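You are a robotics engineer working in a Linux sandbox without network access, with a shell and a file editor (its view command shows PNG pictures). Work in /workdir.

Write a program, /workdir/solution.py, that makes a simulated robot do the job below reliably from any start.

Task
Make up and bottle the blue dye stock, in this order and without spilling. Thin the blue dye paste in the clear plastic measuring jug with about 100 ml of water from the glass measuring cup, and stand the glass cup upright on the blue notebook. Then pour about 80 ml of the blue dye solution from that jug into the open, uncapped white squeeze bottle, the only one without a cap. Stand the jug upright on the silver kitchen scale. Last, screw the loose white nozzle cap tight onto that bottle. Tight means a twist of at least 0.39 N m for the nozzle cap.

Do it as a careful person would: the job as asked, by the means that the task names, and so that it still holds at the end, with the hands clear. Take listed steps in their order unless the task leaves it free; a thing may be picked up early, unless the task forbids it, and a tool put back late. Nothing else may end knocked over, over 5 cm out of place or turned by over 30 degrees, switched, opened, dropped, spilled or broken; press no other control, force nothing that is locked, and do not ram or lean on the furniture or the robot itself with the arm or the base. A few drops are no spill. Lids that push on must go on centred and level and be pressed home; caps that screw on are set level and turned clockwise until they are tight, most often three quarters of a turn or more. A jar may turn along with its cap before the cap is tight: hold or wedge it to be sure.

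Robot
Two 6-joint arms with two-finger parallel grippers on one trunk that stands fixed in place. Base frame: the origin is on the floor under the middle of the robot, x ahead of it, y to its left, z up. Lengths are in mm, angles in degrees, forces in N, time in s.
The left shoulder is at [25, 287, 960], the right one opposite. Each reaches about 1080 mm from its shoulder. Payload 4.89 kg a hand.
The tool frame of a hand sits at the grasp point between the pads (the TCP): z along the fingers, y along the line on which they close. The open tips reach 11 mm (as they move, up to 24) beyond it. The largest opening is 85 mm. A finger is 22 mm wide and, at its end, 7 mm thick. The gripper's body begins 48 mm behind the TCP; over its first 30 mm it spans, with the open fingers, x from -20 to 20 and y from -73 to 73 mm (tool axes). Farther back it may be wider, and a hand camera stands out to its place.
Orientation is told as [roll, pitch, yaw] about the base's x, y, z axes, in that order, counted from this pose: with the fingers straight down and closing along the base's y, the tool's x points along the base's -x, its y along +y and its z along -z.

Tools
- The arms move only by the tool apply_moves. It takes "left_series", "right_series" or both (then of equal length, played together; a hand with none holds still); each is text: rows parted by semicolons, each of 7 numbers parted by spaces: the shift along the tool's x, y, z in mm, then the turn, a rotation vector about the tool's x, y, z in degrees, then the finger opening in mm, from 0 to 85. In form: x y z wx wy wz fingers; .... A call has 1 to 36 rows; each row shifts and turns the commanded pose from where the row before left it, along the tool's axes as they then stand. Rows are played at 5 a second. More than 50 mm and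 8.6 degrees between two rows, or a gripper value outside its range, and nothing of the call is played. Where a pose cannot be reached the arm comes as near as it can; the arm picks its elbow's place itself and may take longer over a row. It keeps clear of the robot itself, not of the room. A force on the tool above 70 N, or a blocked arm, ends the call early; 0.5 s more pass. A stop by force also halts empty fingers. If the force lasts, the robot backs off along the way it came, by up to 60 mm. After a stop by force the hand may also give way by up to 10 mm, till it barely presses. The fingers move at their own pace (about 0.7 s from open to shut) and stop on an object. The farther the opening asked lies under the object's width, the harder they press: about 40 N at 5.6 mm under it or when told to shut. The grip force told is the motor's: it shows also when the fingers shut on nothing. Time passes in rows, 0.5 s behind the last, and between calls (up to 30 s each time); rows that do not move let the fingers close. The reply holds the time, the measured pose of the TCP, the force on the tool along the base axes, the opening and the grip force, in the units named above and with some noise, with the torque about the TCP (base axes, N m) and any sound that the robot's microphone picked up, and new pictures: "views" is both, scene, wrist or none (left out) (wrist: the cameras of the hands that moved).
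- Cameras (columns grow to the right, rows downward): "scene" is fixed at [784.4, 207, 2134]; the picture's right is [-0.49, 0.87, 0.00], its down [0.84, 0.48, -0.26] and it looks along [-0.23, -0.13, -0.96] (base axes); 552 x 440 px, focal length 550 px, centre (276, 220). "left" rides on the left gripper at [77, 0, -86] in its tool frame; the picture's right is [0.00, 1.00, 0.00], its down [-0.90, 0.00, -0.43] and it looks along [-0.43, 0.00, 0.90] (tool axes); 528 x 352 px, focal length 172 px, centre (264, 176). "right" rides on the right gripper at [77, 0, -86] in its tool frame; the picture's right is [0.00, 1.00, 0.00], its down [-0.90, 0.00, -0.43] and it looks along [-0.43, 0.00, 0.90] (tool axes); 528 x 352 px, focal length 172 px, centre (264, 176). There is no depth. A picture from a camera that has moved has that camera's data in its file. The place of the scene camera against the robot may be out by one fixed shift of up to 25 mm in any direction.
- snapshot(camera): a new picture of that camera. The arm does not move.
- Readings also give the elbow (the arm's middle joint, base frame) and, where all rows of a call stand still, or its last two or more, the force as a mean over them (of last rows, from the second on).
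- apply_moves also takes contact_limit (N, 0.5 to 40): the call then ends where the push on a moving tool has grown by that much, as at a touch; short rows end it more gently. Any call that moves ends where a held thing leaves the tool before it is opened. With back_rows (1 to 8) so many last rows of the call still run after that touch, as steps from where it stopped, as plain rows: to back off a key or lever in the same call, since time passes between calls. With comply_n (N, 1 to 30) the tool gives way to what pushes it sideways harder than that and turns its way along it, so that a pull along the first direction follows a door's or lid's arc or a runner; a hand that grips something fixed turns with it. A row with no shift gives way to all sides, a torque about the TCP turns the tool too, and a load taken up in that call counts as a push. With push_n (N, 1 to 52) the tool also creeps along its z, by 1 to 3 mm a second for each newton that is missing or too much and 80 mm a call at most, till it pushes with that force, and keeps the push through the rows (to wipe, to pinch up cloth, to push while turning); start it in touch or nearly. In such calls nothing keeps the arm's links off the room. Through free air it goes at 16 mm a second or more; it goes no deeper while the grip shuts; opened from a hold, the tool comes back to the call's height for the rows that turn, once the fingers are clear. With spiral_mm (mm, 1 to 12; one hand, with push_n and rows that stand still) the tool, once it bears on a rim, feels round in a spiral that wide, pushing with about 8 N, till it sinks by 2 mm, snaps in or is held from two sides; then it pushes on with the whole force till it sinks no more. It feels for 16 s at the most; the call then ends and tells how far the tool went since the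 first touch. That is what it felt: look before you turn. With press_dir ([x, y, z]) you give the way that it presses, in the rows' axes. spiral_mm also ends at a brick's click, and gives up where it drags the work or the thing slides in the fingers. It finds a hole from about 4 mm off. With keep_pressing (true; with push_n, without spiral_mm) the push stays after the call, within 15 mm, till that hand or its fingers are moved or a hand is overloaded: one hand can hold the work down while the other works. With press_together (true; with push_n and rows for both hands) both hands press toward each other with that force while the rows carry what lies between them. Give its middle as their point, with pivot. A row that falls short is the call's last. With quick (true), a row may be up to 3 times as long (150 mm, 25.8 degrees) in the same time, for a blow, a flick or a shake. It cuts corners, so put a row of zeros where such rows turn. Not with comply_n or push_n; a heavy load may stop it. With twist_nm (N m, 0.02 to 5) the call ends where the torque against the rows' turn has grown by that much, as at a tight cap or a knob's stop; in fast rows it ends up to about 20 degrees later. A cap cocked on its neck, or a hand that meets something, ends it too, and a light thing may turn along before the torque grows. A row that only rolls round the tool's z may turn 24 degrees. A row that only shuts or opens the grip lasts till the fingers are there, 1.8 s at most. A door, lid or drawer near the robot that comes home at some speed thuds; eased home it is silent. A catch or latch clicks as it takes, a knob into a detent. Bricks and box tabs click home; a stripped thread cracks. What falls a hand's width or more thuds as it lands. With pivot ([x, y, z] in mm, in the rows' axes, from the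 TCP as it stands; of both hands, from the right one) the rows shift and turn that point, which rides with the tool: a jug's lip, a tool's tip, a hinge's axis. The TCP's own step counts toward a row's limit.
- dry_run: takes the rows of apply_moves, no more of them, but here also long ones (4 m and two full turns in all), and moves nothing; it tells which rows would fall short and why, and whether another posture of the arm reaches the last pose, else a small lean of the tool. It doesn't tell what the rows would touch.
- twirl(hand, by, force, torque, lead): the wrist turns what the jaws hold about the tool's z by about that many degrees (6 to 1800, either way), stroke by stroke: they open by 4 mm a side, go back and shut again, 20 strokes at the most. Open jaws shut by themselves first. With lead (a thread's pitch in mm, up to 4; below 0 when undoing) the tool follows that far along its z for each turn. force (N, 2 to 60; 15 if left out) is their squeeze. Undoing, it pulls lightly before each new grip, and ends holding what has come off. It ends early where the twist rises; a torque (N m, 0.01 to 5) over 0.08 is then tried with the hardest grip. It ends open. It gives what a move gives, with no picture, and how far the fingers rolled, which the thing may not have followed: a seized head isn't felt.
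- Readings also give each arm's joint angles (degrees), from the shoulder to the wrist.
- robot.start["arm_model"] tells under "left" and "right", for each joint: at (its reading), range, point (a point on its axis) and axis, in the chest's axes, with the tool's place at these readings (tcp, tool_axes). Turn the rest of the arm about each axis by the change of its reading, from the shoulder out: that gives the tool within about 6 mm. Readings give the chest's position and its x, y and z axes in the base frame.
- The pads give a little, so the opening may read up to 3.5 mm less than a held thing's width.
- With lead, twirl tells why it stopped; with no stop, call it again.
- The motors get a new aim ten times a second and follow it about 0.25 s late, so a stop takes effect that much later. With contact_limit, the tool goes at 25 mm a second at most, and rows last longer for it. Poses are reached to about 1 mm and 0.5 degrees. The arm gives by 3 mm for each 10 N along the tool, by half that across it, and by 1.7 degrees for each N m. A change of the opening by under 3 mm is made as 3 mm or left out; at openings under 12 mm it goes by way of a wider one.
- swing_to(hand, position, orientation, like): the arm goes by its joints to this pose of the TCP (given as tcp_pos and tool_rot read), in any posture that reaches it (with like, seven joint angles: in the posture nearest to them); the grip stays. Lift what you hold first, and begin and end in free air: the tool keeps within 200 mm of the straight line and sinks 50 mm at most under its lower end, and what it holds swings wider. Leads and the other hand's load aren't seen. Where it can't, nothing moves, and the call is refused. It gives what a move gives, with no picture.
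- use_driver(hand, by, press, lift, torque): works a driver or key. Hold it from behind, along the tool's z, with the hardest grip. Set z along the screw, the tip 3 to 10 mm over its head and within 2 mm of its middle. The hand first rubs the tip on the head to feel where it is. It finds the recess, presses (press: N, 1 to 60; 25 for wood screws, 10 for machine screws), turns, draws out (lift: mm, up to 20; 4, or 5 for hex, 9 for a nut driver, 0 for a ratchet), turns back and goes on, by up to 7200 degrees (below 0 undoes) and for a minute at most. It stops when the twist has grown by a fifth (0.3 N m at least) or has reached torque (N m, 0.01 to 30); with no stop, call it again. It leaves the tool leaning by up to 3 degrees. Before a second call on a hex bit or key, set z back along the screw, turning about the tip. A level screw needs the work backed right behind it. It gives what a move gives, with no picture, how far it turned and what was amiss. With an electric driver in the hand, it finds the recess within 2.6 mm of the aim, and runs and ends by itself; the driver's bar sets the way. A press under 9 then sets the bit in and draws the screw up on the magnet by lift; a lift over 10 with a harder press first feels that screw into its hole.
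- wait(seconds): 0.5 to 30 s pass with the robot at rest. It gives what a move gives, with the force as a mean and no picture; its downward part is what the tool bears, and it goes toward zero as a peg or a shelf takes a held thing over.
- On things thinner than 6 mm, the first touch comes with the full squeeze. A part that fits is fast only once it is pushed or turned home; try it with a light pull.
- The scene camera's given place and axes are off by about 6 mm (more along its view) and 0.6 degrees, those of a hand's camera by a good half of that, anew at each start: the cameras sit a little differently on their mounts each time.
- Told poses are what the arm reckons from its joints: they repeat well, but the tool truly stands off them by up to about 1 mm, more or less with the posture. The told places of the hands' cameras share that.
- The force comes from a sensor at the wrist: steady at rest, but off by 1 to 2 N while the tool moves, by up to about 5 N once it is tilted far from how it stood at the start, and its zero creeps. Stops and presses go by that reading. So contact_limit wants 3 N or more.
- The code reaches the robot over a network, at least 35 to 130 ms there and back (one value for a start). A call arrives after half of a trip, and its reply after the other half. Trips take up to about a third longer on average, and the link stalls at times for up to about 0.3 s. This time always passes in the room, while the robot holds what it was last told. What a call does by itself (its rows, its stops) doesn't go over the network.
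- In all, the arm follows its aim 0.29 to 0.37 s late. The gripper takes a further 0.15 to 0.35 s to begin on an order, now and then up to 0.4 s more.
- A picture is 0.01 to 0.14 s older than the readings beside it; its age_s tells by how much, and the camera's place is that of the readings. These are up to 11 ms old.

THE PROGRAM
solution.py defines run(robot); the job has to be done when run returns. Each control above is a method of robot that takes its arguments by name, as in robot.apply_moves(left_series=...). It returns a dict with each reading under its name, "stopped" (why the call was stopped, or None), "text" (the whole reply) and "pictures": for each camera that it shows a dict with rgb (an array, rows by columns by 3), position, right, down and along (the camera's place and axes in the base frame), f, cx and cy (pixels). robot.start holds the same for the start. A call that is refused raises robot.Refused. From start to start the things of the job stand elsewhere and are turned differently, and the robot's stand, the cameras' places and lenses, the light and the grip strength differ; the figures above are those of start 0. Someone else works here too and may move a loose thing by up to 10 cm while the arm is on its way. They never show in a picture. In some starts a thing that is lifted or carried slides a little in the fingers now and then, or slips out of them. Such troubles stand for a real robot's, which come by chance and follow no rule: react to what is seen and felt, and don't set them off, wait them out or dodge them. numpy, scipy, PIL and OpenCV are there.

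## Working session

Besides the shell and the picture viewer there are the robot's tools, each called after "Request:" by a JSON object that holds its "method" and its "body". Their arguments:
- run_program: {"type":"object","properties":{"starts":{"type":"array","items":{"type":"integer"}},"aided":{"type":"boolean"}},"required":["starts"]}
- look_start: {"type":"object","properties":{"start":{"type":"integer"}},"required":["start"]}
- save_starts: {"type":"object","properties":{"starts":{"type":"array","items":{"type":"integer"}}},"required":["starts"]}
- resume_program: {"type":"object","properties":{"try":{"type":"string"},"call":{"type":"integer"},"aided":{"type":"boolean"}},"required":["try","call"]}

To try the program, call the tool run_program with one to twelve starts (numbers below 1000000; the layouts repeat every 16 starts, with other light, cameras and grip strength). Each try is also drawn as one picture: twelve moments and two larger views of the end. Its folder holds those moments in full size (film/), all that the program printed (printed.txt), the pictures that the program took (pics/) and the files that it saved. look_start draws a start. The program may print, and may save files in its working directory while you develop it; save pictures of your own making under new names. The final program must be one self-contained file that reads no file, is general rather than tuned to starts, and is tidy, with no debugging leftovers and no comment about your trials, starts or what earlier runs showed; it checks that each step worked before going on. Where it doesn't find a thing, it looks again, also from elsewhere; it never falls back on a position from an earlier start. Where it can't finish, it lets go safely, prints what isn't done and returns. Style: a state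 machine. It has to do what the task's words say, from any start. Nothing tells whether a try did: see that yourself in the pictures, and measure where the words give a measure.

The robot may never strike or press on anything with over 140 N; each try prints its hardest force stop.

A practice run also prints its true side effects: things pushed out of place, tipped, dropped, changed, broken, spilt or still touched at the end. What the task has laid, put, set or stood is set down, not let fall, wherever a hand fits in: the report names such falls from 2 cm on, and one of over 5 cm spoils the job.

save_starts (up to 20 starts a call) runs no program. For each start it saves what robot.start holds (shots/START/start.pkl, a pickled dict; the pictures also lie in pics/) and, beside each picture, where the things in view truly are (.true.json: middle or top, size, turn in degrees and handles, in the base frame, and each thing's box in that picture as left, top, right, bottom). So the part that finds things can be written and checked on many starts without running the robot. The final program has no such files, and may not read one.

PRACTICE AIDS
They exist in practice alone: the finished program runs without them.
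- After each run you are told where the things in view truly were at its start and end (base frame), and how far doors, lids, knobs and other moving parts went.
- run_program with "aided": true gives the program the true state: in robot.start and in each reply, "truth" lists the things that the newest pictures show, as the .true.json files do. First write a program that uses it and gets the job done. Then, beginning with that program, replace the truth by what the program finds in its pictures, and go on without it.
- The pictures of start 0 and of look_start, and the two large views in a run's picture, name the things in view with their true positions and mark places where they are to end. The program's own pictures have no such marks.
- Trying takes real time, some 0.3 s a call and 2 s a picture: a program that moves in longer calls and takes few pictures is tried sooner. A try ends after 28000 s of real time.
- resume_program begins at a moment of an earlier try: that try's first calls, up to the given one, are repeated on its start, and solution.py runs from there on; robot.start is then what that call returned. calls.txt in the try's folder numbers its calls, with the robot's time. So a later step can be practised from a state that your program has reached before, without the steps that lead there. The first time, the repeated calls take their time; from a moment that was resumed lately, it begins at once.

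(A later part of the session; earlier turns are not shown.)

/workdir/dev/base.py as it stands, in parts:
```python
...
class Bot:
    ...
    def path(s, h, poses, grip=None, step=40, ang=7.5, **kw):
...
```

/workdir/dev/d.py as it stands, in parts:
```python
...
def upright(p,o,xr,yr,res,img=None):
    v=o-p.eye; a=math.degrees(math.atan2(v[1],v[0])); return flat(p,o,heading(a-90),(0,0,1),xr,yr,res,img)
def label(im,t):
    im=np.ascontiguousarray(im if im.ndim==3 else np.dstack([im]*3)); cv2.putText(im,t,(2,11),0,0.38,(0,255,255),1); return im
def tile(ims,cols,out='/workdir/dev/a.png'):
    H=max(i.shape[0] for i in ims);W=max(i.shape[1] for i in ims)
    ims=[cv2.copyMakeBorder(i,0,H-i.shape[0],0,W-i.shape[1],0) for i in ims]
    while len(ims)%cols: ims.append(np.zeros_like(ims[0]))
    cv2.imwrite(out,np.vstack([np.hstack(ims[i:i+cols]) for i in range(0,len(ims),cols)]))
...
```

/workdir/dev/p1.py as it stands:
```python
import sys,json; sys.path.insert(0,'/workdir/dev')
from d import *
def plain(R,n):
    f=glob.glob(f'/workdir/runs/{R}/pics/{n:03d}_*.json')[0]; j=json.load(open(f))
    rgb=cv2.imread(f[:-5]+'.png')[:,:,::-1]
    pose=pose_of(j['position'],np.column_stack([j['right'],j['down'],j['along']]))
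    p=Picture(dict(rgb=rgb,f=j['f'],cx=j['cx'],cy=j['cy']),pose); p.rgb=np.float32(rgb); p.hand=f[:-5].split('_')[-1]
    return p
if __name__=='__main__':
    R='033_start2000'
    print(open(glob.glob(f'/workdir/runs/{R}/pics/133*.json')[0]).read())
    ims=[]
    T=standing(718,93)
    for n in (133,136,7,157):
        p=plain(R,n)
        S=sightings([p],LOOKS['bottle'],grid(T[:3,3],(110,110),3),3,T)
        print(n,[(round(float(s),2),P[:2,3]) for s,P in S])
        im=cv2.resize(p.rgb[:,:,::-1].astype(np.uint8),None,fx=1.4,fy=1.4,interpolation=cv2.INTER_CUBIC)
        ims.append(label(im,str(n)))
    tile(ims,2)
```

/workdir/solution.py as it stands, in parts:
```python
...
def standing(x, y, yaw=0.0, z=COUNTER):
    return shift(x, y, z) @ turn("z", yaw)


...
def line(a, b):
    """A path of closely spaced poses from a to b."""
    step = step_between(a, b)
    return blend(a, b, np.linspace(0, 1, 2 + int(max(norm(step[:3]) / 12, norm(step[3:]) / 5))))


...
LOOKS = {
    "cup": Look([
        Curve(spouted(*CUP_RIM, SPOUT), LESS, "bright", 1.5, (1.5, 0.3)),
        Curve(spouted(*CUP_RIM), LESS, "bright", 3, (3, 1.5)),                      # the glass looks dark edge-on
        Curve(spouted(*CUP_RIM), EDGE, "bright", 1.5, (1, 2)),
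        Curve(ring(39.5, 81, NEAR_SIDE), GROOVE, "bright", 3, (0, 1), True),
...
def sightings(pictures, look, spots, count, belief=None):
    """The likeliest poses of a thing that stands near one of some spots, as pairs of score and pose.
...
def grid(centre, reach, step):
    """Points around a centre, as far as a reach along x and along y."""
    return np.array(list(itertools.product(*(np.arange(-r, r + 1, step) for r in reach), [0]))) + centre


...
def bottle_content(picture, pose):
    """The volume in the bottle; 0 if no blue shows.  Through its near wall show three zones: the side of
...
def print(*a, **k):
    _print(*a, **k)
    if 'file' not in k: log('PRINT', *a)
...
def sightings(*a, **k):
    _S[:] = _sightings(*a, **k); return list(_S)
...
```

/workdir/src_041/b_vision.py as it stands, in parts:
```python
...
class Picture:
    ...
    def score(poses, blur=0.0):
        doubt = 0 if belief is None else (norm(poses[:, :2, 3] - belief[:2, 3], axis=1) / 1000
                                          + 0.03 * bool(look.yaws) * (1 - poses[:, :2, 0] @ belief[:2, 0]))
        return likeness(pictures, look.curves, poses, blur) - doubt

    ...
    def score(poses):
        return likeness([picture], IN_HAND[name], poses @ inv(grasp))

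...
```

```bash
cd /workdir && export OMP_NUM_THREADS=1 OPENBLAS_NUM_THREADS=1 && python3 - <<'E'
import sys; sys.path.insert(0,'/workdir/dev'); from ed import Ed
with Ed('src/c_task.py') as e:
    e('ahead=(16, 27, 5, -20)','ahead=(15, 24, 3, -20)')
with Ed('src/b_vision.py') as e:
    e('''    pose, best = fits[int(fits[1][1] > fits[0][1] + 0.05)]
    before = score(tool[None])[0]
''','''    before = score(tool[None])[0]
    lead = 0.05 if before < 0.35 else 0.15      # what shows through the glass can mimic a long slide
    pose, best = fits[int(fits[1][1] > fits[0][1] + lead)]
''')
E
./build.sh; awk 'length>120' solution.py | wc -l; time python3 dev/fake.py 'range(16)'
```

```text
1629 solution.py
0
0 None None None rows 1235 calls 121 cpu 8.7 [ l cup 12][ r jug 0][ l cap 65]done
1 None None None rows 1064 calls 113 cpu 6.8 [ l cup 8][ r jug 0][ l cap 3]done
2 None None None rows 1142 calls 117 cpu 7.1 [ l cup 8][ r jug 6][ l cap 17]done
3 None None None rows 1220 calls 119 cpu 7.1 [ l cup 10][ r jug 6][ l cap 81]done
4 None None None rows 1179 calls 123 cpu 8.0 [ l cup 8][ r jug 6][ l cap 8]done
5 None None None rows 1144 calls 118 cpu 6.5 [ l cup 8][ r jug 6][ l cap 42]done
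6 None None None rows 1203 calls 126 cpu 8.1 [ l cup 2][ r jug 6][ l cap 33]done
7 None None None rows 1160 calls 116 cpu 13.7 [ l cup 8][ r jug 0][ l cap 33]done
8 None None None rows 1223 calls 117 cpu 7.5 [ l cup 8][ r jug 0][ l cap 65]done
9 None None None rows 1096 calls 115 cpu 7.9 [ l cup 8][ r jug 0][ l cap 9]done
10 None None None rows 1078 calls 113 cpu 6.7 [ l cup 8][ r jug 0][ l cap 23]done
11 None None None rows 1127 calls 114 cpu 7.9 [ l cup 8][ r jug 0][ l cap 28]done
12 None None None rows 1235 calls 115 cpu 9.2 [ l cup 4][ r jug 6][ l cap 114]done
13 None None None rows 1155 calls 119 cpu 6.6 [ l cup 8][ r jug 6][ l cap 2]done
14 None None None rows 1149 calls 115 cpu 8.6 [ l cup 8][ r jug 0][ l cap 112]done
15 None None None rows 1107 calls 115 cpu 7.5 [ l cup 8][ r jug 0][ l cap 30]done
real	2m8.549s
user	2m6.955s
sys	0m1.548s
```

Request:
{"method": "run_program", "body": {"starts": [5004,5005,5006,5007,5008,5009,5010,5011,5012,5013,5014,5015], "aided": false}}

```text
start 5004: the program ran to its end; ended at 517 s after 246 calls; force stops 0; side effects: none; picture: runs/045_start5004/film.png
truly, at the start (base frame, mm): glass measuring cup middle [680.0, 304.0, 943.0], turned 172.0 degrees; plastic measuring jug middle [565.0, -61.0, 956.0], turned -149.0 degrees; notebook middle [630.0, 480.0, 906.0], turned -90.0 degrees; squeeze bottle middle [799.0, 54.0, 981.0], turned 24.0 degrees; kitchen scale pan top [648.0, -360.0, 918.0], turned -90.0 degrees
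truly, at the end (base frame, mm): glass measuring cup middle [633.0, 470.0, 956.0], turned 74.0 degrees; plastic measuring jug middle [658.0, -374.0, 974.0], turned 119.0 degrees; notebook middle [630.0, 480.0, 906.0], turned -90.0 degrees; squeeze bottle middle [797.0, 52.0, 981.0], turned 15.0 degrees; kitchen scale pan top [648.0, -360.0, 918.0], turned -90.0 degrees; kitchen scale tare button middle [544.0, -415.0, 919.0], slid to -0.0 (shut 0.0, open 2.0); kitchen scale middle [630.0, -360.0, 909.0], turned -90.0 degrees; blue-handled spoon middle [562.0, 155.0, 906.0], turned 73.0 degrees
truly, parts that move: upper box flap turns from -30 (shut) to 168 (open) degrees: 0 at the start, 0 to 0 on the way, 0 at the end; near side box flap turns from -178 (shut) to 20 (open) degrees: 0 at the start, 0 to 0 on the way, 0 at the end; kitchen scale tare button slides from 0 (shut) to 2 (open) mm: -0 at the start, -0 to -0 on the way, -0 at the end; dial turns from 0 (shut) to 355 (open) degrees: 0 at the start, 0 to 0 on the way, 0 at the end; spoon ring turns from -40 (shut) to 40 (open) degrees: -0 at the start, -0.1 to -0 on the way, -0.1 at the end; eighth-teaspoon measure turns from -70 (shut) to 70 (open) degrees: -0 at the start, -0 to -0 on the way, -0 at the end; propping box flap turns from -200 (shut) to 0 (open) degrees: 0 at the start, 0 to 0 on the way, 0 at the end; far side box flap turns from -20 (shut) to 185 (open) degrees: -0 at the start, -0 to -0 on the way, -0 at the end
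done

start 5005: the program ran to its end; ended at 489 s after 241 calls; force stops 0; side effects: none; picture: runs/045_start5005/film.png
truly, at the start (base frame, mm): glass measuring cup middle [746.0, 286.0, 943.0], turned -2.0 degrees; plastic measuring jug middle [615.0, -111.0, 956.0], turned -149.0 degrees; notebook middle [703.0, 460.0, 906.0], turned -168.0 degrees; squeeze bottle middle [769.0, 96.0, 981.0], turned -114.0 degrees; kitchen scale pan top [698.0, -410.0, 918.0], turned -90.0 degrees; blue-handled spoon middle [612.0, 105.0, 906.0], turned 73.0 degrees
truly, at the end (base frame, mm): glass measuring cup middle [697.0, 444.0, 956.0], turned 59.0 degrees; plastic measuring jug middle [703.0, -427.0, 974.0], turned 106.0 degrees; notebook middle [703.0, 460.0, 906.0], turned -168.0 degrees; squeeze bottle middle [769.0, 95.0, 981.0], turned -111.0 degrees; kitchen scale pan top [698.0, -410.0, 918.0], turned -90.0 degrees; kitchen scale tare button middle [594.0, -465.0, 919.0], slid to -0.0 (shut 0.0, open 2.0); kitchen scale middle [680.0, -410.0, 909.0], turned -90.0 degrees
truly, parts that move: upper box flap turns from -30 (shut) to 168 (open) degrees: 0 at the start, 0 to 0 on the way, 0 at the end; kitchen scale tare button slides from 0 (shut) to 2 (open) mm: -0 at the start, -0 to -0 on the way, -0 at the end; spoon ring turns from -40 (shut) to 40 (open) degrees: -0 at the start, -0.1 to -0 on the way, -0.1 at the end; eighth-teaspoon measure turns from -70 (shut) to 70 (open) degrees: -0 at the start, -0 to -0 on the way, -0 at the end; near side box flap turns from -178 (shut) to 20 (open) degrees: 0 at the start, 0 to 0 on the way, 0 at the end; propping box flap turns from -200 (shut) to 0 (open) degrees: 0 at the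 start, 0 to 0 on the way, 0 at the end; far side box flap turns from -20 (shut) to 185 (open) degrees: -0 at the start, -0 to -0 on the way, -0 at the end; dial turns from 0 (shut) to 355 (open) degrees: 0 at the start, 0 to 0 on the way, 0 at the end
done

start 5006: the program ran to its end; ended at 489 s after 225 calls; force stops 0; side effects: none; picture: runs/045_start5006/film.png
truly, at the start (base frame, mm): glass measuring cup middle [650.0, 283.0, 943.0], turned 22.0 degrees; plastic measuring jug middle [565.0, -111.0, 956.0], turned -149.0 degrees; notebook middle [606.0, 464.0, 906.0], turned -68.0 degrees; squeeze bottle middle [728.0, 50.0, 981.0], turned 77.0 degrees; kitchen scale pan top [648.0, -410.0, 918.0], turned -90.0 degrees; blue-handled spoon middle [562.0, 105.0, 906.0], turned 73.0 degrees; ringed tablespoon measure middle [598.0, -56.0, 905.0], turned 166.0 degrees
truly, at the end (base frame, mm): glass measuring cup middle [599.0, 448.0, 956.0], turned 45.0 degrees; plastic measuring jug middle [662.0, -420.0, 974.0], turned 150.0 degrees; notebook middle [606.0, 464.0, 906.0], turned -68.0 degrees; squeeze bottle middle [730.0, 49.0, 981.0], turned 75.0 degrees; kitchen scale tare button middle [544.0, -465.0, 919.0], slid to -0.0 (shut 0.0, open 2.0); kitchen scale middle [630.0, -410.0, 909.0], turned -90.0 degrees
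truly, parts that move: upper box flap turns from -30 (shut) to 168 (open) degrees: 0 at the start, 0 to 0 on the way, 0 at the end; near side box flap turns from -178 (shut) to 20 (open) degrees: 0 at the start, 0 to 0 on the way, 0 at the end; kitchen scale tare button slides from 0 (shut) to 2 (open) mm: -0 at the start, -0 to -0 on the way, -0 at the end; spoon ring turns from -40 (shut) to 40 (open) degrees: -0 at the start, -0.1 to -0 on the way, -0.1 at the end; eighth-teaspoon measure turns from -70 (shut) to 70 (open) degrees: -0 at the start, -0 to -0 on the way, -0 at the end; propping box flap turns from -200 (shut) to 0 (open) degrees: 0 at the start, 0 to 0 on the way, 0 at the end; far side box flap turns from -20 (shut) to 185 (open) degrees: -0 at the start, -0 to -0 on the way, -0 at the end; dial turns from 0 (shut) to 355 (open) degrees: 0 at the start, 0 to 0 on the way, 0 at the end
done

start 5007: the program ran to its end; ended at 481 s after 235 calls; force stops 0; side effects: none; picture: runs/045_start5007/film.png
truly, at the start (base frame, mm): glass measuring cup middle [726.0, 159.0, 943.0], turned 96.0 degrees; plastic measuring jug middle [615.0, -111.0, 956.0], turned -149.0 degrees; notebook middle [680.0, 430.0, 906.0], turned -90.0 degrees; squeeze bottle middle [759.0, 16.0, 981.0], turned -13.0 degrees; kitchen scale pan top [698.0, -410.0, 918.0], turned -90.0 degrees; blue-handled spoon middle [612.0, 105.0, 906.0], turned 73.0 degrees
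truly, at the end (base frame, mm): glass measuring cup middle [677.0, 415.0, 956.0], turned 75.0 degrees; plastic measuring jug middle [713.0, -420.0, 974.0], turned 152.0 degrees; notebook middle [680.0, 430.0, 906.0], turned -90.0 degrees; squeeze bottle middle [760.0, 16.0, 981.0], turned -14.0 degrees; kitchen scale pan top [698.0, -410.0, 918.0], turned -90.0 degrees; kitchen scale tare button middle [594.0, -465.0, 919.0], slid to -0.0 (shut 0.0, open 2.0); kitchen scale middle [680.0, -410.0, 909.0], turned -90.0 degrees
truly, parts that move: upper box flap turns from -30 (shut) to 168 (open) degrees: 0 at the start, 0 to 0 on the way, 0 at the end; kitchen scale tare button slides from 0 (shut) to 2 (open) mm: -0 at the start, -0 to -0 on the way, -0 at the end; eighth-teaspoon measure turns from -70 (shut) to 70 (open) degrees: -0 at the start, -0 to -0 on the way, -0 at the end; spoon ring turns from -40 (shut) to 40 (open) degrees: -0 at the start, -0.1 to -0 on the way, -0.1 at the end; propping box flap turns from -200 (shut) to 0 (open) degrees: 0 at the start, 0 to 0 on the way, 0 at the end; far side box flap turns from -20 (shut) to 185 (open) degrees: -0 at the start, -0 to -0 on the way, -0 at the end; dial turns from 0 (shut) to 355 (open) degrees: 0 at the start, 0 to 0 on the way, 0 at the end
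done

start 5008: the program ran to its end; ended at 478 s after 235 calls; force stops 0; side effects: none; picture: runs/045_start5008/film.png
truly, at the start (base frame, mm): glass measuring cup middle [675.0, 286.0, 943.0], turned -177.0 degrees; plastic measuring jug middle [565.0, -61.0, 956.0], turned -149.0 degrees; notebook middle [606.0, 467.0, 906.0], turned 51.0 degrees; squeeze bottle middle [718.0, 93.0, 981.0], turned -86.0 degrees; kitchen scale pan top [648.0, -360.0, 918.0], turned -90.0 degrees; blue-handled spoon middle [562.0, 155.0, 906.0], turned 73.0 degrees; ringed tablespoon measure middle [598.0, -6.0, 905.0], turned 166.0 degrees
truly, at the end (base frame, mm): glass measuring cup middle [598.0, 468.0, 956.0], turned -1.0 degrees; plastic measuring jug middle [664.0, -362.0, 974.0], turned 166.0 degrees; notebook middle [606.0, 467.0, 906.0], turned 51.0 degrees; squeeze bottle middle [718.0, 93.0, 981.0], turned -86.0 degrees; kitchen scale pan top [648.0, -360.0, 918.0], turned -90.0 degrees; kitchen scale tare button middle [544.0, -415.0, 919.0], slid to -0.0 (shut 0.0, open 2.0); kitchen scale middle [630.0, -360.0, 909.0], turned -90.0 degrees; blue-handled spoon middle [562.0, 155.0, 906.0], turned 73.0 degrees
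truly, parts that move: upper box flap turns from -30 (shut) to 168 (open) degrees: 0 at the start, 0 to 0 on the way, 0 at the end; near side box flap turns from -178 (shut) to 20 (open) degrees: 0 at the start, 0 to 0 on the way, 0 at the end; kitchen scale tare button slides from 0 (shut) to 2 (open) mm: -0 at the start, -0 to -0 on the way, -0 at the end; dial turns from 0 (shut) to 355 (open) degrees: 0 at the start, 0 to 0 on the way, 0 at the end; spoon ring turns from -40 (shut) to 40 (open) degrees: -0 at the start, -0.1 to -0 on the way, -0.1 at the end; eighth-teaspoon measure turns from -70 (shut) to 70 (open) degrees: -0 at the start, -0 to -0 on the way, -0 at the end; propping box flap turns from -200 (shut) to 0 (open) degrees: 0 at the start, 0 to 0 on the way, 0 at the end; far side box flap turns from -20 (shut) to 185 (open) degrees: -0 at the start, -0 to -0 on the way, -0 at the end
done

start 5009: the program ran to its end; ended at 494 s after 232 calls; force stops 0; side effects: none; picture: runs/045_start5009/film.png
truly, at the start (base frame, mm): glass measuring cup middle [695.0, 223.0, 943.0], turned 52.0 degrees; plastic measuring jug middle [565.0, -111.0, 956.0], turned -149.0 degrees; notebook middle [624.0, 473.0, 906.0], turned 87.0 degrees; squeeze bottle middle [707.0, 78.0, 981.0], turned -23.0 degrees; kitchen scale pan top [648.0, -410.0, 918.0], turned -90.0 degrees; blue-handled spoon middle [562.0, 105.0, 906.0], turned 73.0 degrees
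truly, at the end (base frame, mm): glass measuring cup middle [622.0, 467.0, 956.0], turned 76.0 degrees; plastic measuring jug middle [665.0, -421.0, 974.0], turned 151.0 degrees; notebook middle [624.0, 473.0, 906.0], turned 87.0 degrees; squeeze bottle middle [706.0, 78.0, 981.0], turned -21.0 degrees; kitchen scale pan top [648.0, -410.0, 918.0], turned -90.0 degrees; kitchen scale tare button middle [544.0, -465.0, 919.0], slid to -0.0 (shut 0.0, open 2.0); kitchen scale middle [630.0, -410.0, 909.0], turned -90.0 degrees
truly, parts that move: upper box flap turns from -30 (shut) to 168 (open) degrees: 0 at the start, 0 to 0 on the way, 0 at the end; near side box flap turns from -178 (shut) to 20 (open) degrees: 0 at the start, 0 to 0 on the way, 0 at the end; kitchen scale tare button slides from 0 (shut) to 2 (open) mm: -0 at the start, -0 to -0 on the way, -0 at the end; spoon ring turns from -40 (shut) to 40 (open) degrees: -0 at the start, -0.1 to -0 on the way, -0.1 at the end; eighth-teaspoon measure turns from -70 (shut) to 70 (open) degrees: -0 at the start, -0 to -0 on the way, -0 at the end; far side box flap turns from -20 (shut) to 185 (open) degrees: -0 at the start, -0 to -0 on the way, -0 at the end; propping box flap turns from -200 (shut) to 0 (open) degrees: 0 at the start, 0 to 0 on the way, 0 at the end; dial turns from 0 (shut) to 355 (open) degrees: 0 at the start, 0 to 0 on the way, 0 at the end
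done

start 5010: the program ran to its end; ended at 518 s after 245 calls; force stops 0; side effects: none; picture: runs/045_start5010/film.png
truly, at the start (base frame, mm): glass measuring cup middle [661.0, 261.0, 943.0], turned 89.0 degrees; plastic measuring jug middle [565.0, -111.0, 956.0], turned -149.0 degrees; notebook middle [630.0, 430.0, 906.0], turned -90.0 degrees; squeeze bottle middle [740.0, 165.0, 981.0], turned -88.0 degrees; kitchen scale pan top [648.0, -410.0, 918.0], turned -90.0 degrees; blue-handled spoon middle [562.0, 105.0, 906.0], turned 73.0 degrees; ringed tablespoon measure middle [598.0, -56.0, 905.0], turned 166.0 degrees; teaspoon measure middle [632.0, -35.0, 902.0], turned 97.0 degrees
truly, at the end (base frame, mm): glass measuring cup middle [627.0, 415.0, 956.0], turned 74.0 degrees; plastic measuring jug middle [655.0, -425.0, 974.0], turned 105.0 degrees; notebook middle [630.0, 430.0, 906.0], turned -90.0 degrees; squeeze bottle middle [740.0, 165.0, 981.0], turned -88.0 degrees; kitchen scale pan top [648.0, -410.0, 918.0], turned -90.0 degrees; kitchen scale tare button middle [544.0, -465.0, 919.0], slid to -0.0 (shut 0.0, open 2.0); kitchen scale middle [630.0, -410.0, 909.0], turned -90.0 degrees
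truly, parts that move: upper box flap turns from -30 (shut) to 168 (open) degrees: 0 at the start, 0 to 0 on the way, 0 at the end; near side box flap turns from -178 (shut) to 20 (open) degrees: 0 at the start, 0 to 0 on the way, 0 at the end; kitchen scale tare button slides from 0 (shut) to 2 (open) mm: -0 at the start, -0 to -0 on the way, -0 at the end; spoon ring turns from -40 (shut) to 40 (open) degrees: -0 at the start, -0.1 to -0 on the way, -0.1 at the end; eighth-teaspoon measure turns from -70 (shut) to 70 (open) degrees: -0 at the start, -0 to -0 on the way, -0 at the end; propping box flap turns from -200 (shut) to 0 (open) degrees: 0 at the start, 0 to 0 on the way, 0 at the end; far side box flap turns from -20 (shut) to 185 (open) degrees: -0 at the start, -0 to -0 on the way, -0 at the end; dial turns from 0 (shut) to 355 (open) degrees: 0 at the start, 0 to 0 on the way, 0 at the end
done

start 5011: the program ran to its end; ended at 565 s after 266 calls; force stops 0; side effects: none; picture: runs/045_start5011/film.png
truly, at the start (base frame, mm): glass measuring cup middle [781.0, 150.0, 943.0], turned 99.0 degrees; plastic measuring jug middle [665.0, -161.0, 956.0], turned -149.0 degrees; notebook middle [696.0, 361.0, 906.0], turned 0.0 degrees; squeeze bottle middle [668.0, 205.0, 981.0], turned -137.0 degrees; kitchen scale pan top [748.0, -460.0, 918.0], turned -90.0 degrees
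truly, at the end (base frame, mm): glass measuring cup middle [706.0, 375.0, 956.0], turned -121.0 degrees; plastic measuring jug middle [752.0, -475.0, 974.0], turned 106.0 degrees; notebook middle [696.0, 361.0, 906.0], turned 0.0 degrees; squeeze bottle middle [669.0, 205.0, 981.0], turned -138.0 degrees; kitchen scale pan top [748.0, -460.0, 918.0], turned -90.0 degrees; nozzle cap middle [669.0, 205.0, 1068.0], turned 166.0 degrees; kitchen scale tare button middle [644.0, -515.0, 919.0], slid to -0.0 (shut 0.0, open 2.0)
truly, parts that move: upper box flap turns from -30 (shut) to 168 (open) degrees: 0 at the start, 0 to 0 on the way, 0 at the end; far side box flap turns from -20 (shut) to 185 (open) degrees: -0 at the start, -0 to -0 on the way, -0 at the end; kitchen scale tare button slides from 0 (shut) to 2 (open) mm: -0 at the start, -0 to -0 on the way, -0 at the end; eighth-teaspoon measure turns from -70 (shut) to 70 (open) degrees: -0 at the start, -0 to -0 on the way, -0 at the end; near side box flap turns from -178 (shut) to 20 (open) degrees: 0 at the start, 0 to 0 on the way, 0 at the end; spoon ring turns from -40 (shut) to 40 (open) degrees: -0 at the start, -0.1 to -0 on the way, -0.1 at the end; top tool chest drawer slides from 0 (shut) to 475 (open) mm: 0 at the start, 0 to 0 on the way, 0 at the end; dial turns from 0 (shut) to 355 (open) degrees: 0 at the start, 0 to 0 on the way, 0 at the end
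pour: no way to pour into the jug
done

start 5012: the program ran to its end; ended at 504 s after 245 calls; force stops 0; side effects: none; picture: runs/045_start5012/film.png
truly, at the start (base frame, mm): glass measuring cup middle [698.0, 277.0, 943.0], turned 104.0 degrees; plastic measuring jug middle [615.0, -111.0, 956.0], turned -149.0 degrees; notebook middle [680.0, 430.0, 906.0], turned -90.0 degrees; squeeze bottle middle [749.0, 115.0, 981.0], turned -25.0 degrees; kitchen scale pan top [698.0, -410.0, 918.0], turned -90.0 degrees
truly, at the end (base frame, mm): glass measuring cup middle [680.0, 423.0, 956.0], turned 75.0 degrees; plastic measuring jug middle [704.0, -422.0, 974.0], turned 119.0 degrees; notebook middle [680.0, 430.0, 906.0], turned -90.0 degrees; squeeze bottle middle [748.0, 115.0, 981.0], turned -25.0 degrees; kitchen scale pan top [698.0, -410.0, 918.0], turned -90.0 degrees; kitchen scale tare button middle [594.0, -465.0, 919.0], slid to -0.0 (shut 0.0, open 2.0); kitchen scale middle [680.0, -410.0, 909.0], turned -90.0 degrees
truly, parts that move: far side box flap turns from -20 (shut) to 185 (open) degrees: -0 at the start, -0 to -0 on the way, -0 at the end; upper box flap turns from -30 (shut) to 168 (open) degrees: 0 at the start, 0 to 0 on the way, 0 at the end; kitchen scale tare button slides from 0 (shut) to 2 (open) mm: -0 at the start, -0 to -0 on the way, -0 at the end; eighth-teaspoon measure turns from -70 (shut) to 70 (open) degrees: -0 at the start, -0 to -0 on the way, -0 at the end; spoon ring turns from -40 (shut) to 40 (open) degrees: -0 at the start, -0.1 to -0 on the way, -0.1 at the end; near side box flap turns from -178 (shut) to 20 (open) degrees: 0 at the start, 0 to 0 on the way, 0 at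 the end; propping box flap turns from -200 (shut) to 0 (open) degrees: 0 at the start, 0 to 0 on the way, 0 at the end; dial turns from 0 (shut) to 355 (open) degrees: 0 at the start, 0 to 0 on the way, 0 at the end
done

start 5013: the program ran to its end; ended at 492 s after 234 calls; force stops 0; side effects: none; picture: runs/045_start5013/film.png
truly, at the start (base frame, mm): glass measuring cup middle [646.0, 287.0, 943.0], turned 27.0 degrees; plastic measuring jug middle [565.0, -111.0, 956.0], turned -149.0 degrees; notebook middle [643.0, 477.0, 906.0], turned -88.0 degrees; squeeze bottle middle [727.0, 131.0, 981.0], turned 72.0 degrees; kitchen scale pan top [648.0, -410.0, 918.0], turned -90.0 degrees
truly, at the end (base frame, mm): glass measuring cup middle [642.0, 463.0, 956.0], turned 76.0 degrees; plastic measuring jug middle [653.0, -422.0, 974.0], turned 104.0 degrees; notebook middle [643.0, 477.0, 906.0], turned -88.0 degrees; squeeze bottle middle [726.0, 132.0, 981.0], turned 73.0 degrees; kitchen scale pan top [648.0, -410.0, 918.0], turned -90.0 degrees; kitchen scale tare button middle [544.0, -465.0, 919.0], slid to -0.0 (shut 0.0, open 2.0); kitchen scale middle [630.0, -410.0, 909.0], turned -90.0 degrees
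truly, parts that move: upper box flap turns from -30 (shut) to 168 (open) degrees: 0 at the start, 0 to 0 on the way, 0 at the end; near side box flap turns from -178 (shut) to 20 (open) degrees: 0 at the start, 0 to 0 on the way, 0 at the end; kitchen scale tare button slides from 0 (shut) to 2 (open) mm: -0 at the start, -0 to -0 on the way, -0 at the end; spoon ring turns from -40 (shut) to 40 (open) degrees: -0 at the start, -0.1 to -0 on the way, -0.1 at the end; eighth-teaspoon measure turns from -70 (shut) to 70 (open) degrees: -0 at the start, -0 to -0 on the way, -0 at the end; propping box flap turns from -200 (shut) to 0 (open) degrees: 0 at the start, 0 to 0 on the way, 0 at the end; far side box flap turns from -20 (shut) to 185 (open) degrees: -0 at the start, -0 to -0 on the way, -0 at the end; dial turns from 0 (shut) to 355 (open) degrees: 0 at the start, 0 to 0 on the way, 0 at the end
done

start 5014: the program ran to its end; ended at 567 s after 268 calls; force stops 0; side effects: none; picture: runs/045_start5014/film.png
truly, at the start (base frame, mm): glass measuring cup middle [781.0, 231.0, 943.0], turned -11.0 degrees; plastic measuring jug middle [665.0, -61.0, 956.0], turned -149.0 degrees; notebook middle [726.0, 422.0, 906.0], turned 60.0 degrees; squeeze bottle middle [790.0, 142.0, 981.0], turned 85.0 degrees; kitchen scale pan top [748.0, -360.0, 918.0], turned -90.0 degrees
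truly, at the end (base frame, mm): glass measuring cup middle [719.0, 412.0, 956.0], turned 44.0 degrees; plastic measuring jug middle [761.0, -372.0, 974.0], turned 118.0 degrees; notebook middle [726.0, 422.0, 906.0], turned 60.0 degrees; squeeze bottle middle [791.0, 140.0, 981.0], turned 84.0 degrees; kitchen scale pan top [748.0, -360.0, 918.0], turned -90.0 degrees; kitchen scale tare button middle [644.0, -415.0, 919.0], slid to -0.0 (shut 0.0, open 2.0)
truly, parts that move: upper box flap turns from -30 (shut) to 168 (open) degrees: 0 at the start, 0 to 0 on the way, 0 at the end; eighth-teaspoon measure turns from -70 (shut) to 70 (open) degrees: -0 at the start, -0 to -0 on the way, -0 at the end; kitchen scale tare button slides from 0 (shut) to 2 (open) mm: -0 at the start, -0 to -0 on the way, -0 at the end; spoon ring turns from -40 (shut) to 40 (open) degrees: -0 at the start, -0.1 to -0 on the way, -0.1 at the end; near side box flap turns from -178 (shut) to 20 (open) degrees: 0 at the start, 0 to 0 on the way, 0 at the end; propping box flap turns from -200 (shut) to 0 (open) degrees: 0 at the start, 0 to 0 on the way, 0 at the end; dial turns from 0 (shut) to 355 (open) degrees: 0 at the start, 0 to 0 on the way, 0 at the end
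fetch: the cup has slid in the left hand
done

start 5015: the program ran to its end; ended at 483 s after 227 calls; force stops 0; side effects: none; picture: runs/045_start5015/film.png
truly, at the start (base frame, mm): glass measuring cup middle [741.0, 159.0, 943.0], turned -112.0 degrees; plastic measuring jug middle [615.0, -161.0, 956.0], turned -149.0 degrees; notebook middle [680.0, 380.0, 906.0], turned -90.0 degrees; squeeze bottle middle [721.0, 25.0, 981.0], turned 7.0 degrees; kitchen scale pan top [698.0, -460.0, 918.0], turned -90.0 degrees; ringed tablespoon measure middle [648.0, -106.0, 905.0], turned 166.0 degrees
truly, at the end (base frame, mm): glass measuring cup middle [671.0, 366.0, 956.0], turned 46.0 degrees; plastic measuring jug middle [713.0, -460.0, 974.0], turned 180.0 degrees; notebook middle [680.0, 380.0, 906.0], turned -90.0 degrees; squeeze bottle middle [720.0, 22.0, 981.0], turned 3.0 degrees; kitchen scale pan top [698.0, -460.0, 918.0], turned -90.0 degrees; kitchen scale tare button middle [594.0, -515.0, 919.0], slid to -0.0 (shut 0.0, open 2.0); kitchen scale middle [680.0, -460.0, 909.0], turned -90.0 degrees
truly, parts that move: upper box flap turns from -30 (shut) to 168 (open) degrees: 0 at the start, 0 to 0 on the way, 0 at the end; far side box flap turns from -20 (shut) to 185 (open) degrees: -0 at the start, -0 to -0 on the way, -0 at the end; near side box flap turns from -178 (shut) to 20 (open) degrees: 0 at the start, 0 to 0 on the way, 0 at the end; kitchen scale tare button slides from 0 (shut) to 2 (open) mm: -0 at the start, -0 to -0 on the way, -0 at the end; spoon ring turns from -40 (shut) to 40 (open) degrees: -0 at the start, -0.1 to -0 on the way, -0.1 at the end; eighth-teaspoon measure turns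 from -70 (shut) to 70 (open) degrees: -0 at the start, -0 to -0 on the way, -0 at the end; propping box flap turns from -200 (shut) to 0 (open) degrees: 0 at the start, 0 to 0 on the way, 0 at the end; dial turns from 0 (shut) to 355 (open) degrees: 0 at the start, 0 to 0 on the way, 0 at the end
done
```

```bash
cd /workdir && export OMP_NUM_THREADS=1 OPENBLAS_NUM_THREADS=1 && cat > dev/fin.py <<'E'
import sys; sys.path.insert(0,'/workdir/dev')
from p1 import *
B={5004:(799,54),5005:(769,96),5006:(728,50),5007:(759,16),5008:(718,93),5009:(707,78),5010:(740,165),5011:(668,205),5012:(749,115),5013:(727,131),5014:(790,142),5015:(721,25)}
ends,scales,levels=[],[],[]
for s,b in B.items():
    R=f'/workdir/runs/045_start{s}'
    im=cv2.imread(sorted(glob.glob(R+'/film/11_*'))[0])
    ends.append(label(im[120:400,60:590].copy(),str(s)))
    g=im.astype(int); 
    crop=im[140:260,90:260]
    scales.append(label(cv2.resize(cv2.rotate(crop,cv2.ROTATE_180),None,fx=2.6,fy=2.6,interpolation=cv2.INTER_LANCZOS4),str(s)))
    calls=[l.split() for l in open(R+'/calls.txt')]; pics=sorted(f for f in glob.glob(R+'/pics/*.png') if '/000_' not in f); k=0; w=[]
    for i,c in enumerate(calls):
        if c[-1]=='snapshot':
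            if calls[i-1][-1]=='wait': w.append(pics[k])
            k+=1
    p=plain(f'045_start{s}',int(w[-1].split('/')[-1][:3])); T=standing(*b)
    sc,P=sightings([p],LOOKS['bottle'],grid(T[:3,3],(9,9),3),1,T)[0]
    print(s,'twirls',sum(c[-1]=='twirl' for c in calls),'bottle reads %.0f ml'%bottle_content(p,P))
    v=P[:3,3]-p.eye; v[2]=0; o=P[:3,3]-24.5*v/norm(v)
    u=upright(p,o,(-45,45),(-10,110),0.4); y=int((110-(1.2+80000/(math.pi*24.5**2)))/0.4)
    cv2.line(u,(0,y),(40,y),(0,0,255),1); cv2.line(u,(185,y),(225,y),(0,0,255),1); levels.append(label(u,str(s)))
tile(ends,3,'/workdir/dev/a.png'); tile(scales,4,'/workdir/dev/b.png'); tile(levels,6,'/workdir/dev/c.png')
E
python3 dev/fin.py; cmp solution.py runs/045_start5015/solution.py && echo same file
```

```text
5004 twirls 4 bottle reads 80 ml
5005 twirls 4 bottle reads 81 ml
5006 twirls 4 bottle reads 81 ml
5007 twirls 4 bottle reads 83 ml
5008 twirls 4 bottle reads 82 ml
5009 twirls 4 bottle reads 84 ml
5010 twirls 4 bottle reads 82 ml
5011 twirls 4 bottle reads 79 ml
5012 twirls 4 bottle reads 75 ml
5013 twirls 4 bottle reads 82 ml
5014 twirls 4 bottle reads 80 ml
5015 twirls 4 bottle reads 71 ml
same file
```

View /workdir/dev/a.png

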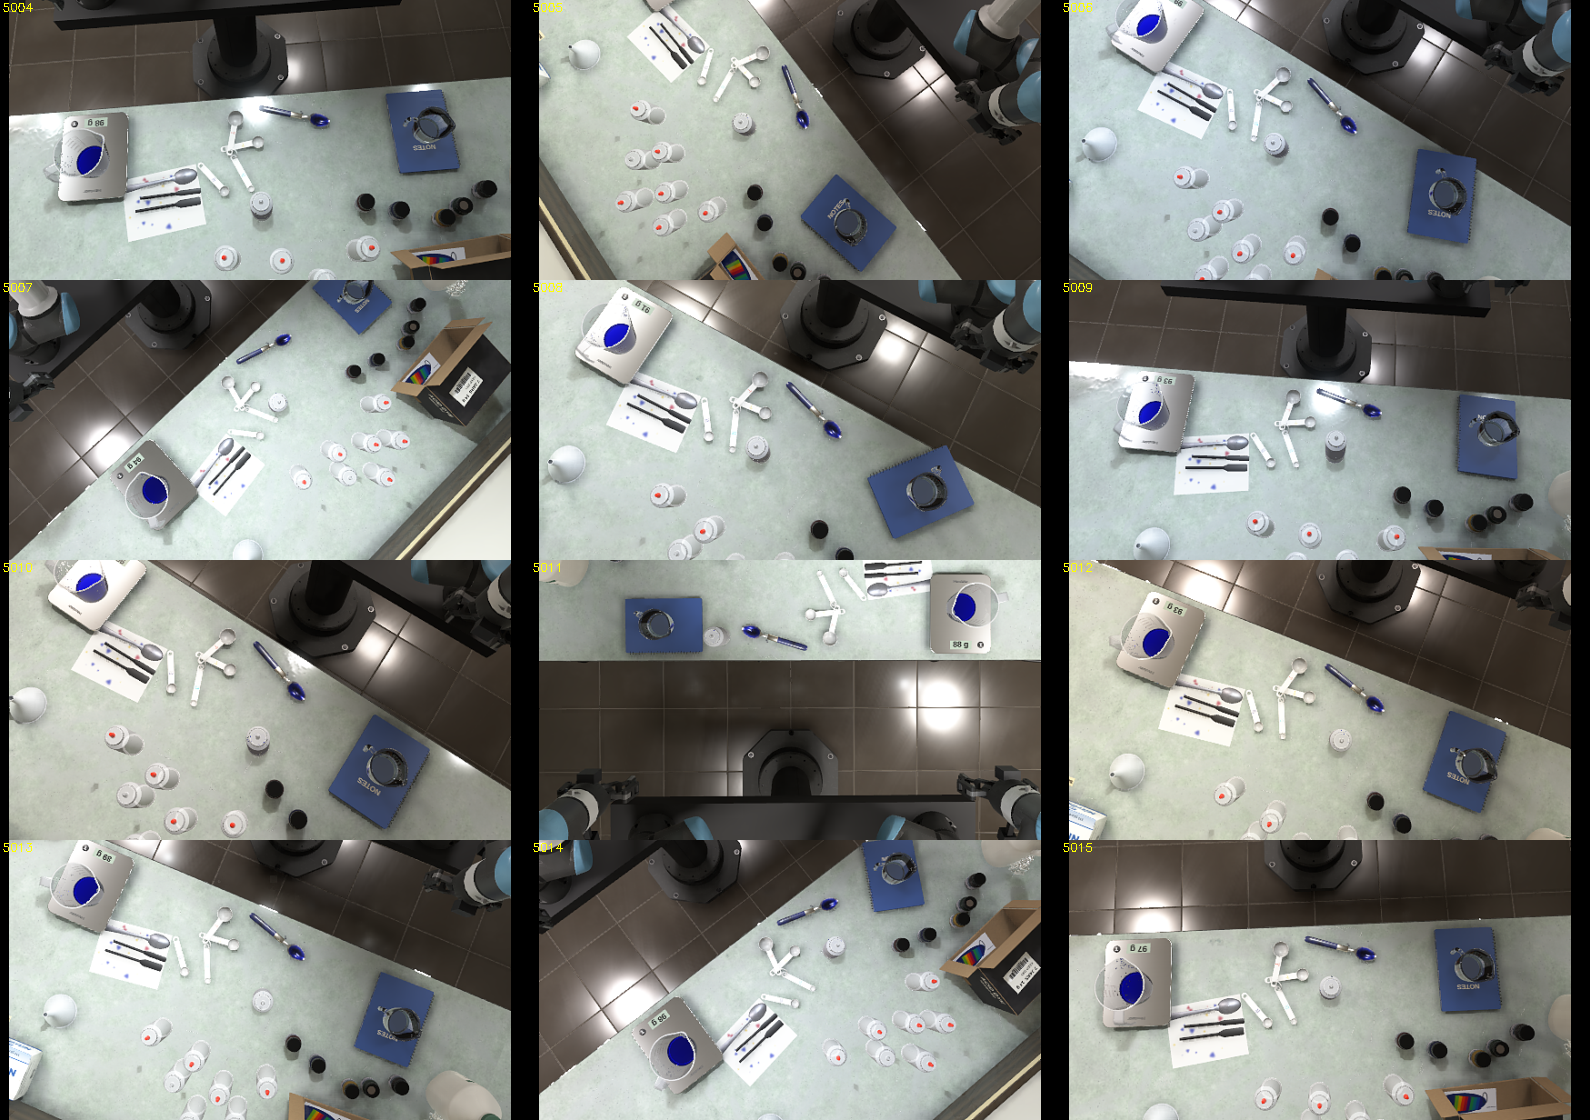

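View /workdir/dev/b.png

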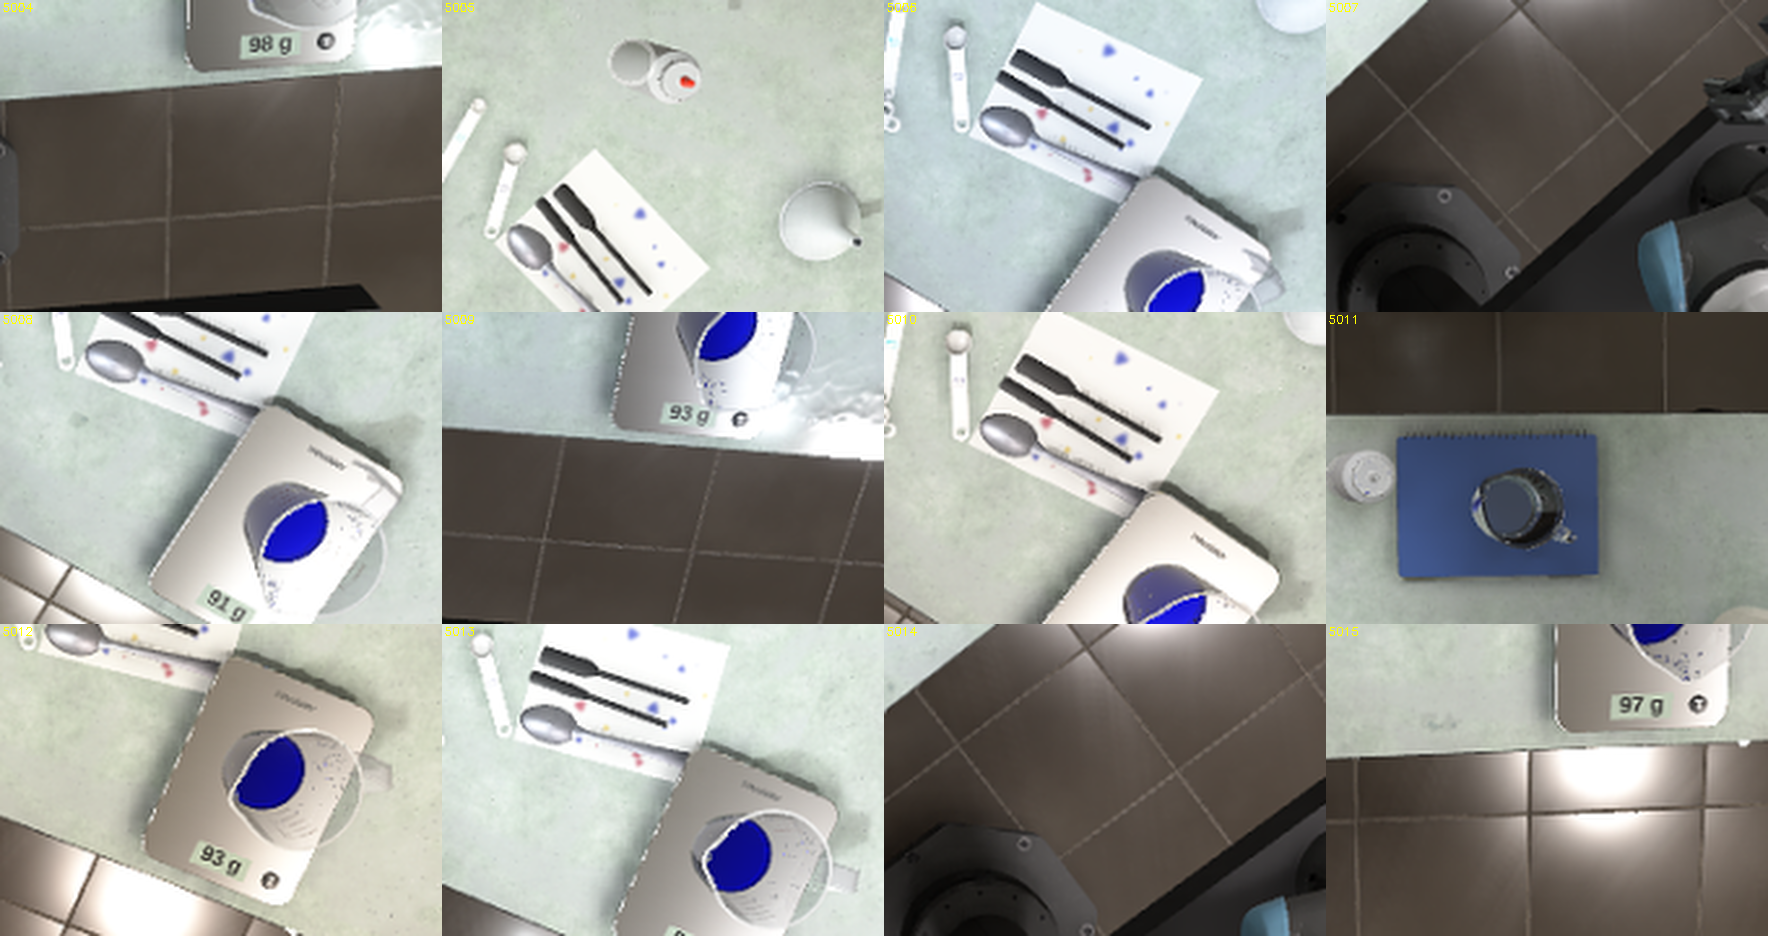

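View /workdir/dev/c.png

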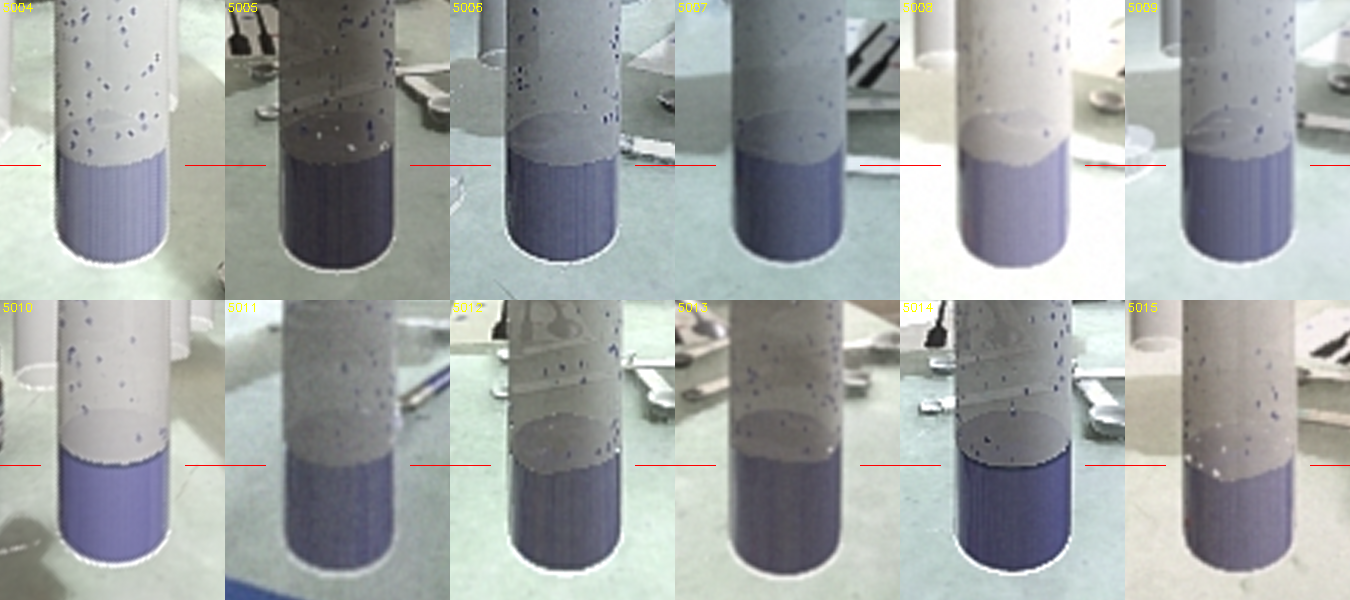

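```bash
cd /workdir && wc -l solution.py && python3 -m py_compile solution.py && echo ok && grep -nE "open\(|pickle|imwrite|truth|\.save\(" solution.py | head; ls runs/045_start5005 runs/045_start5005/film runs/045_start5010/film; tail -n 15 runs/045_start5005/printed.txt; tail -n 15 runs/045_start5010/printed.txt
python3 - <<'E'
import glob
from PIL import Image
ims=[]
for s in (5005,5010):
    for f in sorted(glob.glob(f'/workdir/runs/045_start{s}/film/11_*.png')):
        im=Image.open(f).convert('RGB'); print(f, im.size); ims.append(im)
W=sum(i.width for i in ims); H=max(i.height for i in ims)
m=Image.new('RGB',(W,H)); x=0
for i in ims: m.paste(i,(x,0)); x+=i.width
m.save('/tmp/last_two.png'); print(m.size)
E
```

```text
1629 solution.py
ok
runs/045_start5005:
calls.txt
film
film.png
pics
printed.txt
solution.py

runs/045_start5005/film:
00_0s.png
01_30s.png
02_70s.png
03_100s.png
04_118s.png
05_151s.png
06_182s.png
07_230s.png
08_275s.png
09_343s.png
10_404s.png
11_489s.png

runs/045_start5010/film:
00_0s.png
01_30s.png
02_71s.png
03_101s.png
04_118s.png
05_153s.png
06_183s.png
07_236s.png
08_282s.png
09_354s.png
10_415s.png
11_518s.png
done
done
/workdir/runs/045_start5005/film/11_489s.png (640, 400)
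/workdir/runs/045_start5010/film/11_518s.png (640, 400)
(1280, 400)
```

View /tmp/last_two.png

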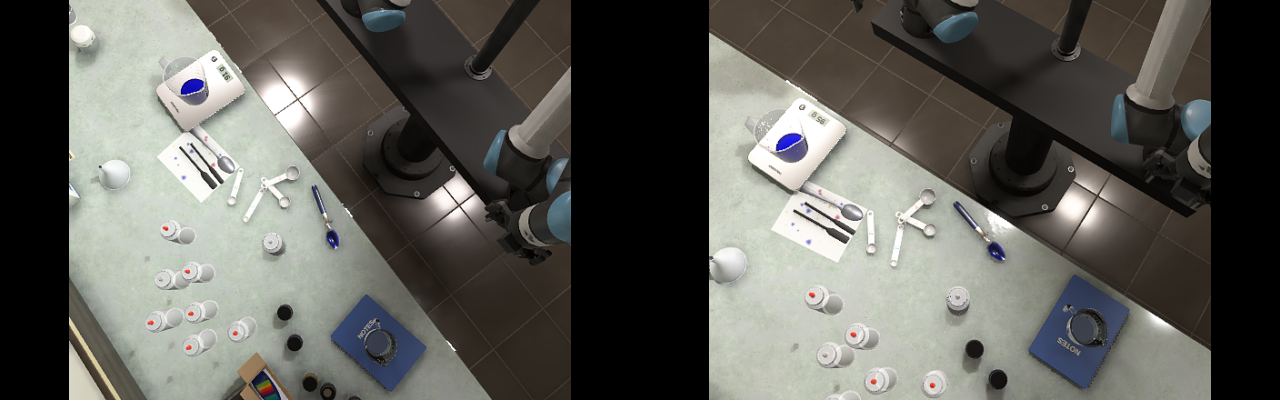

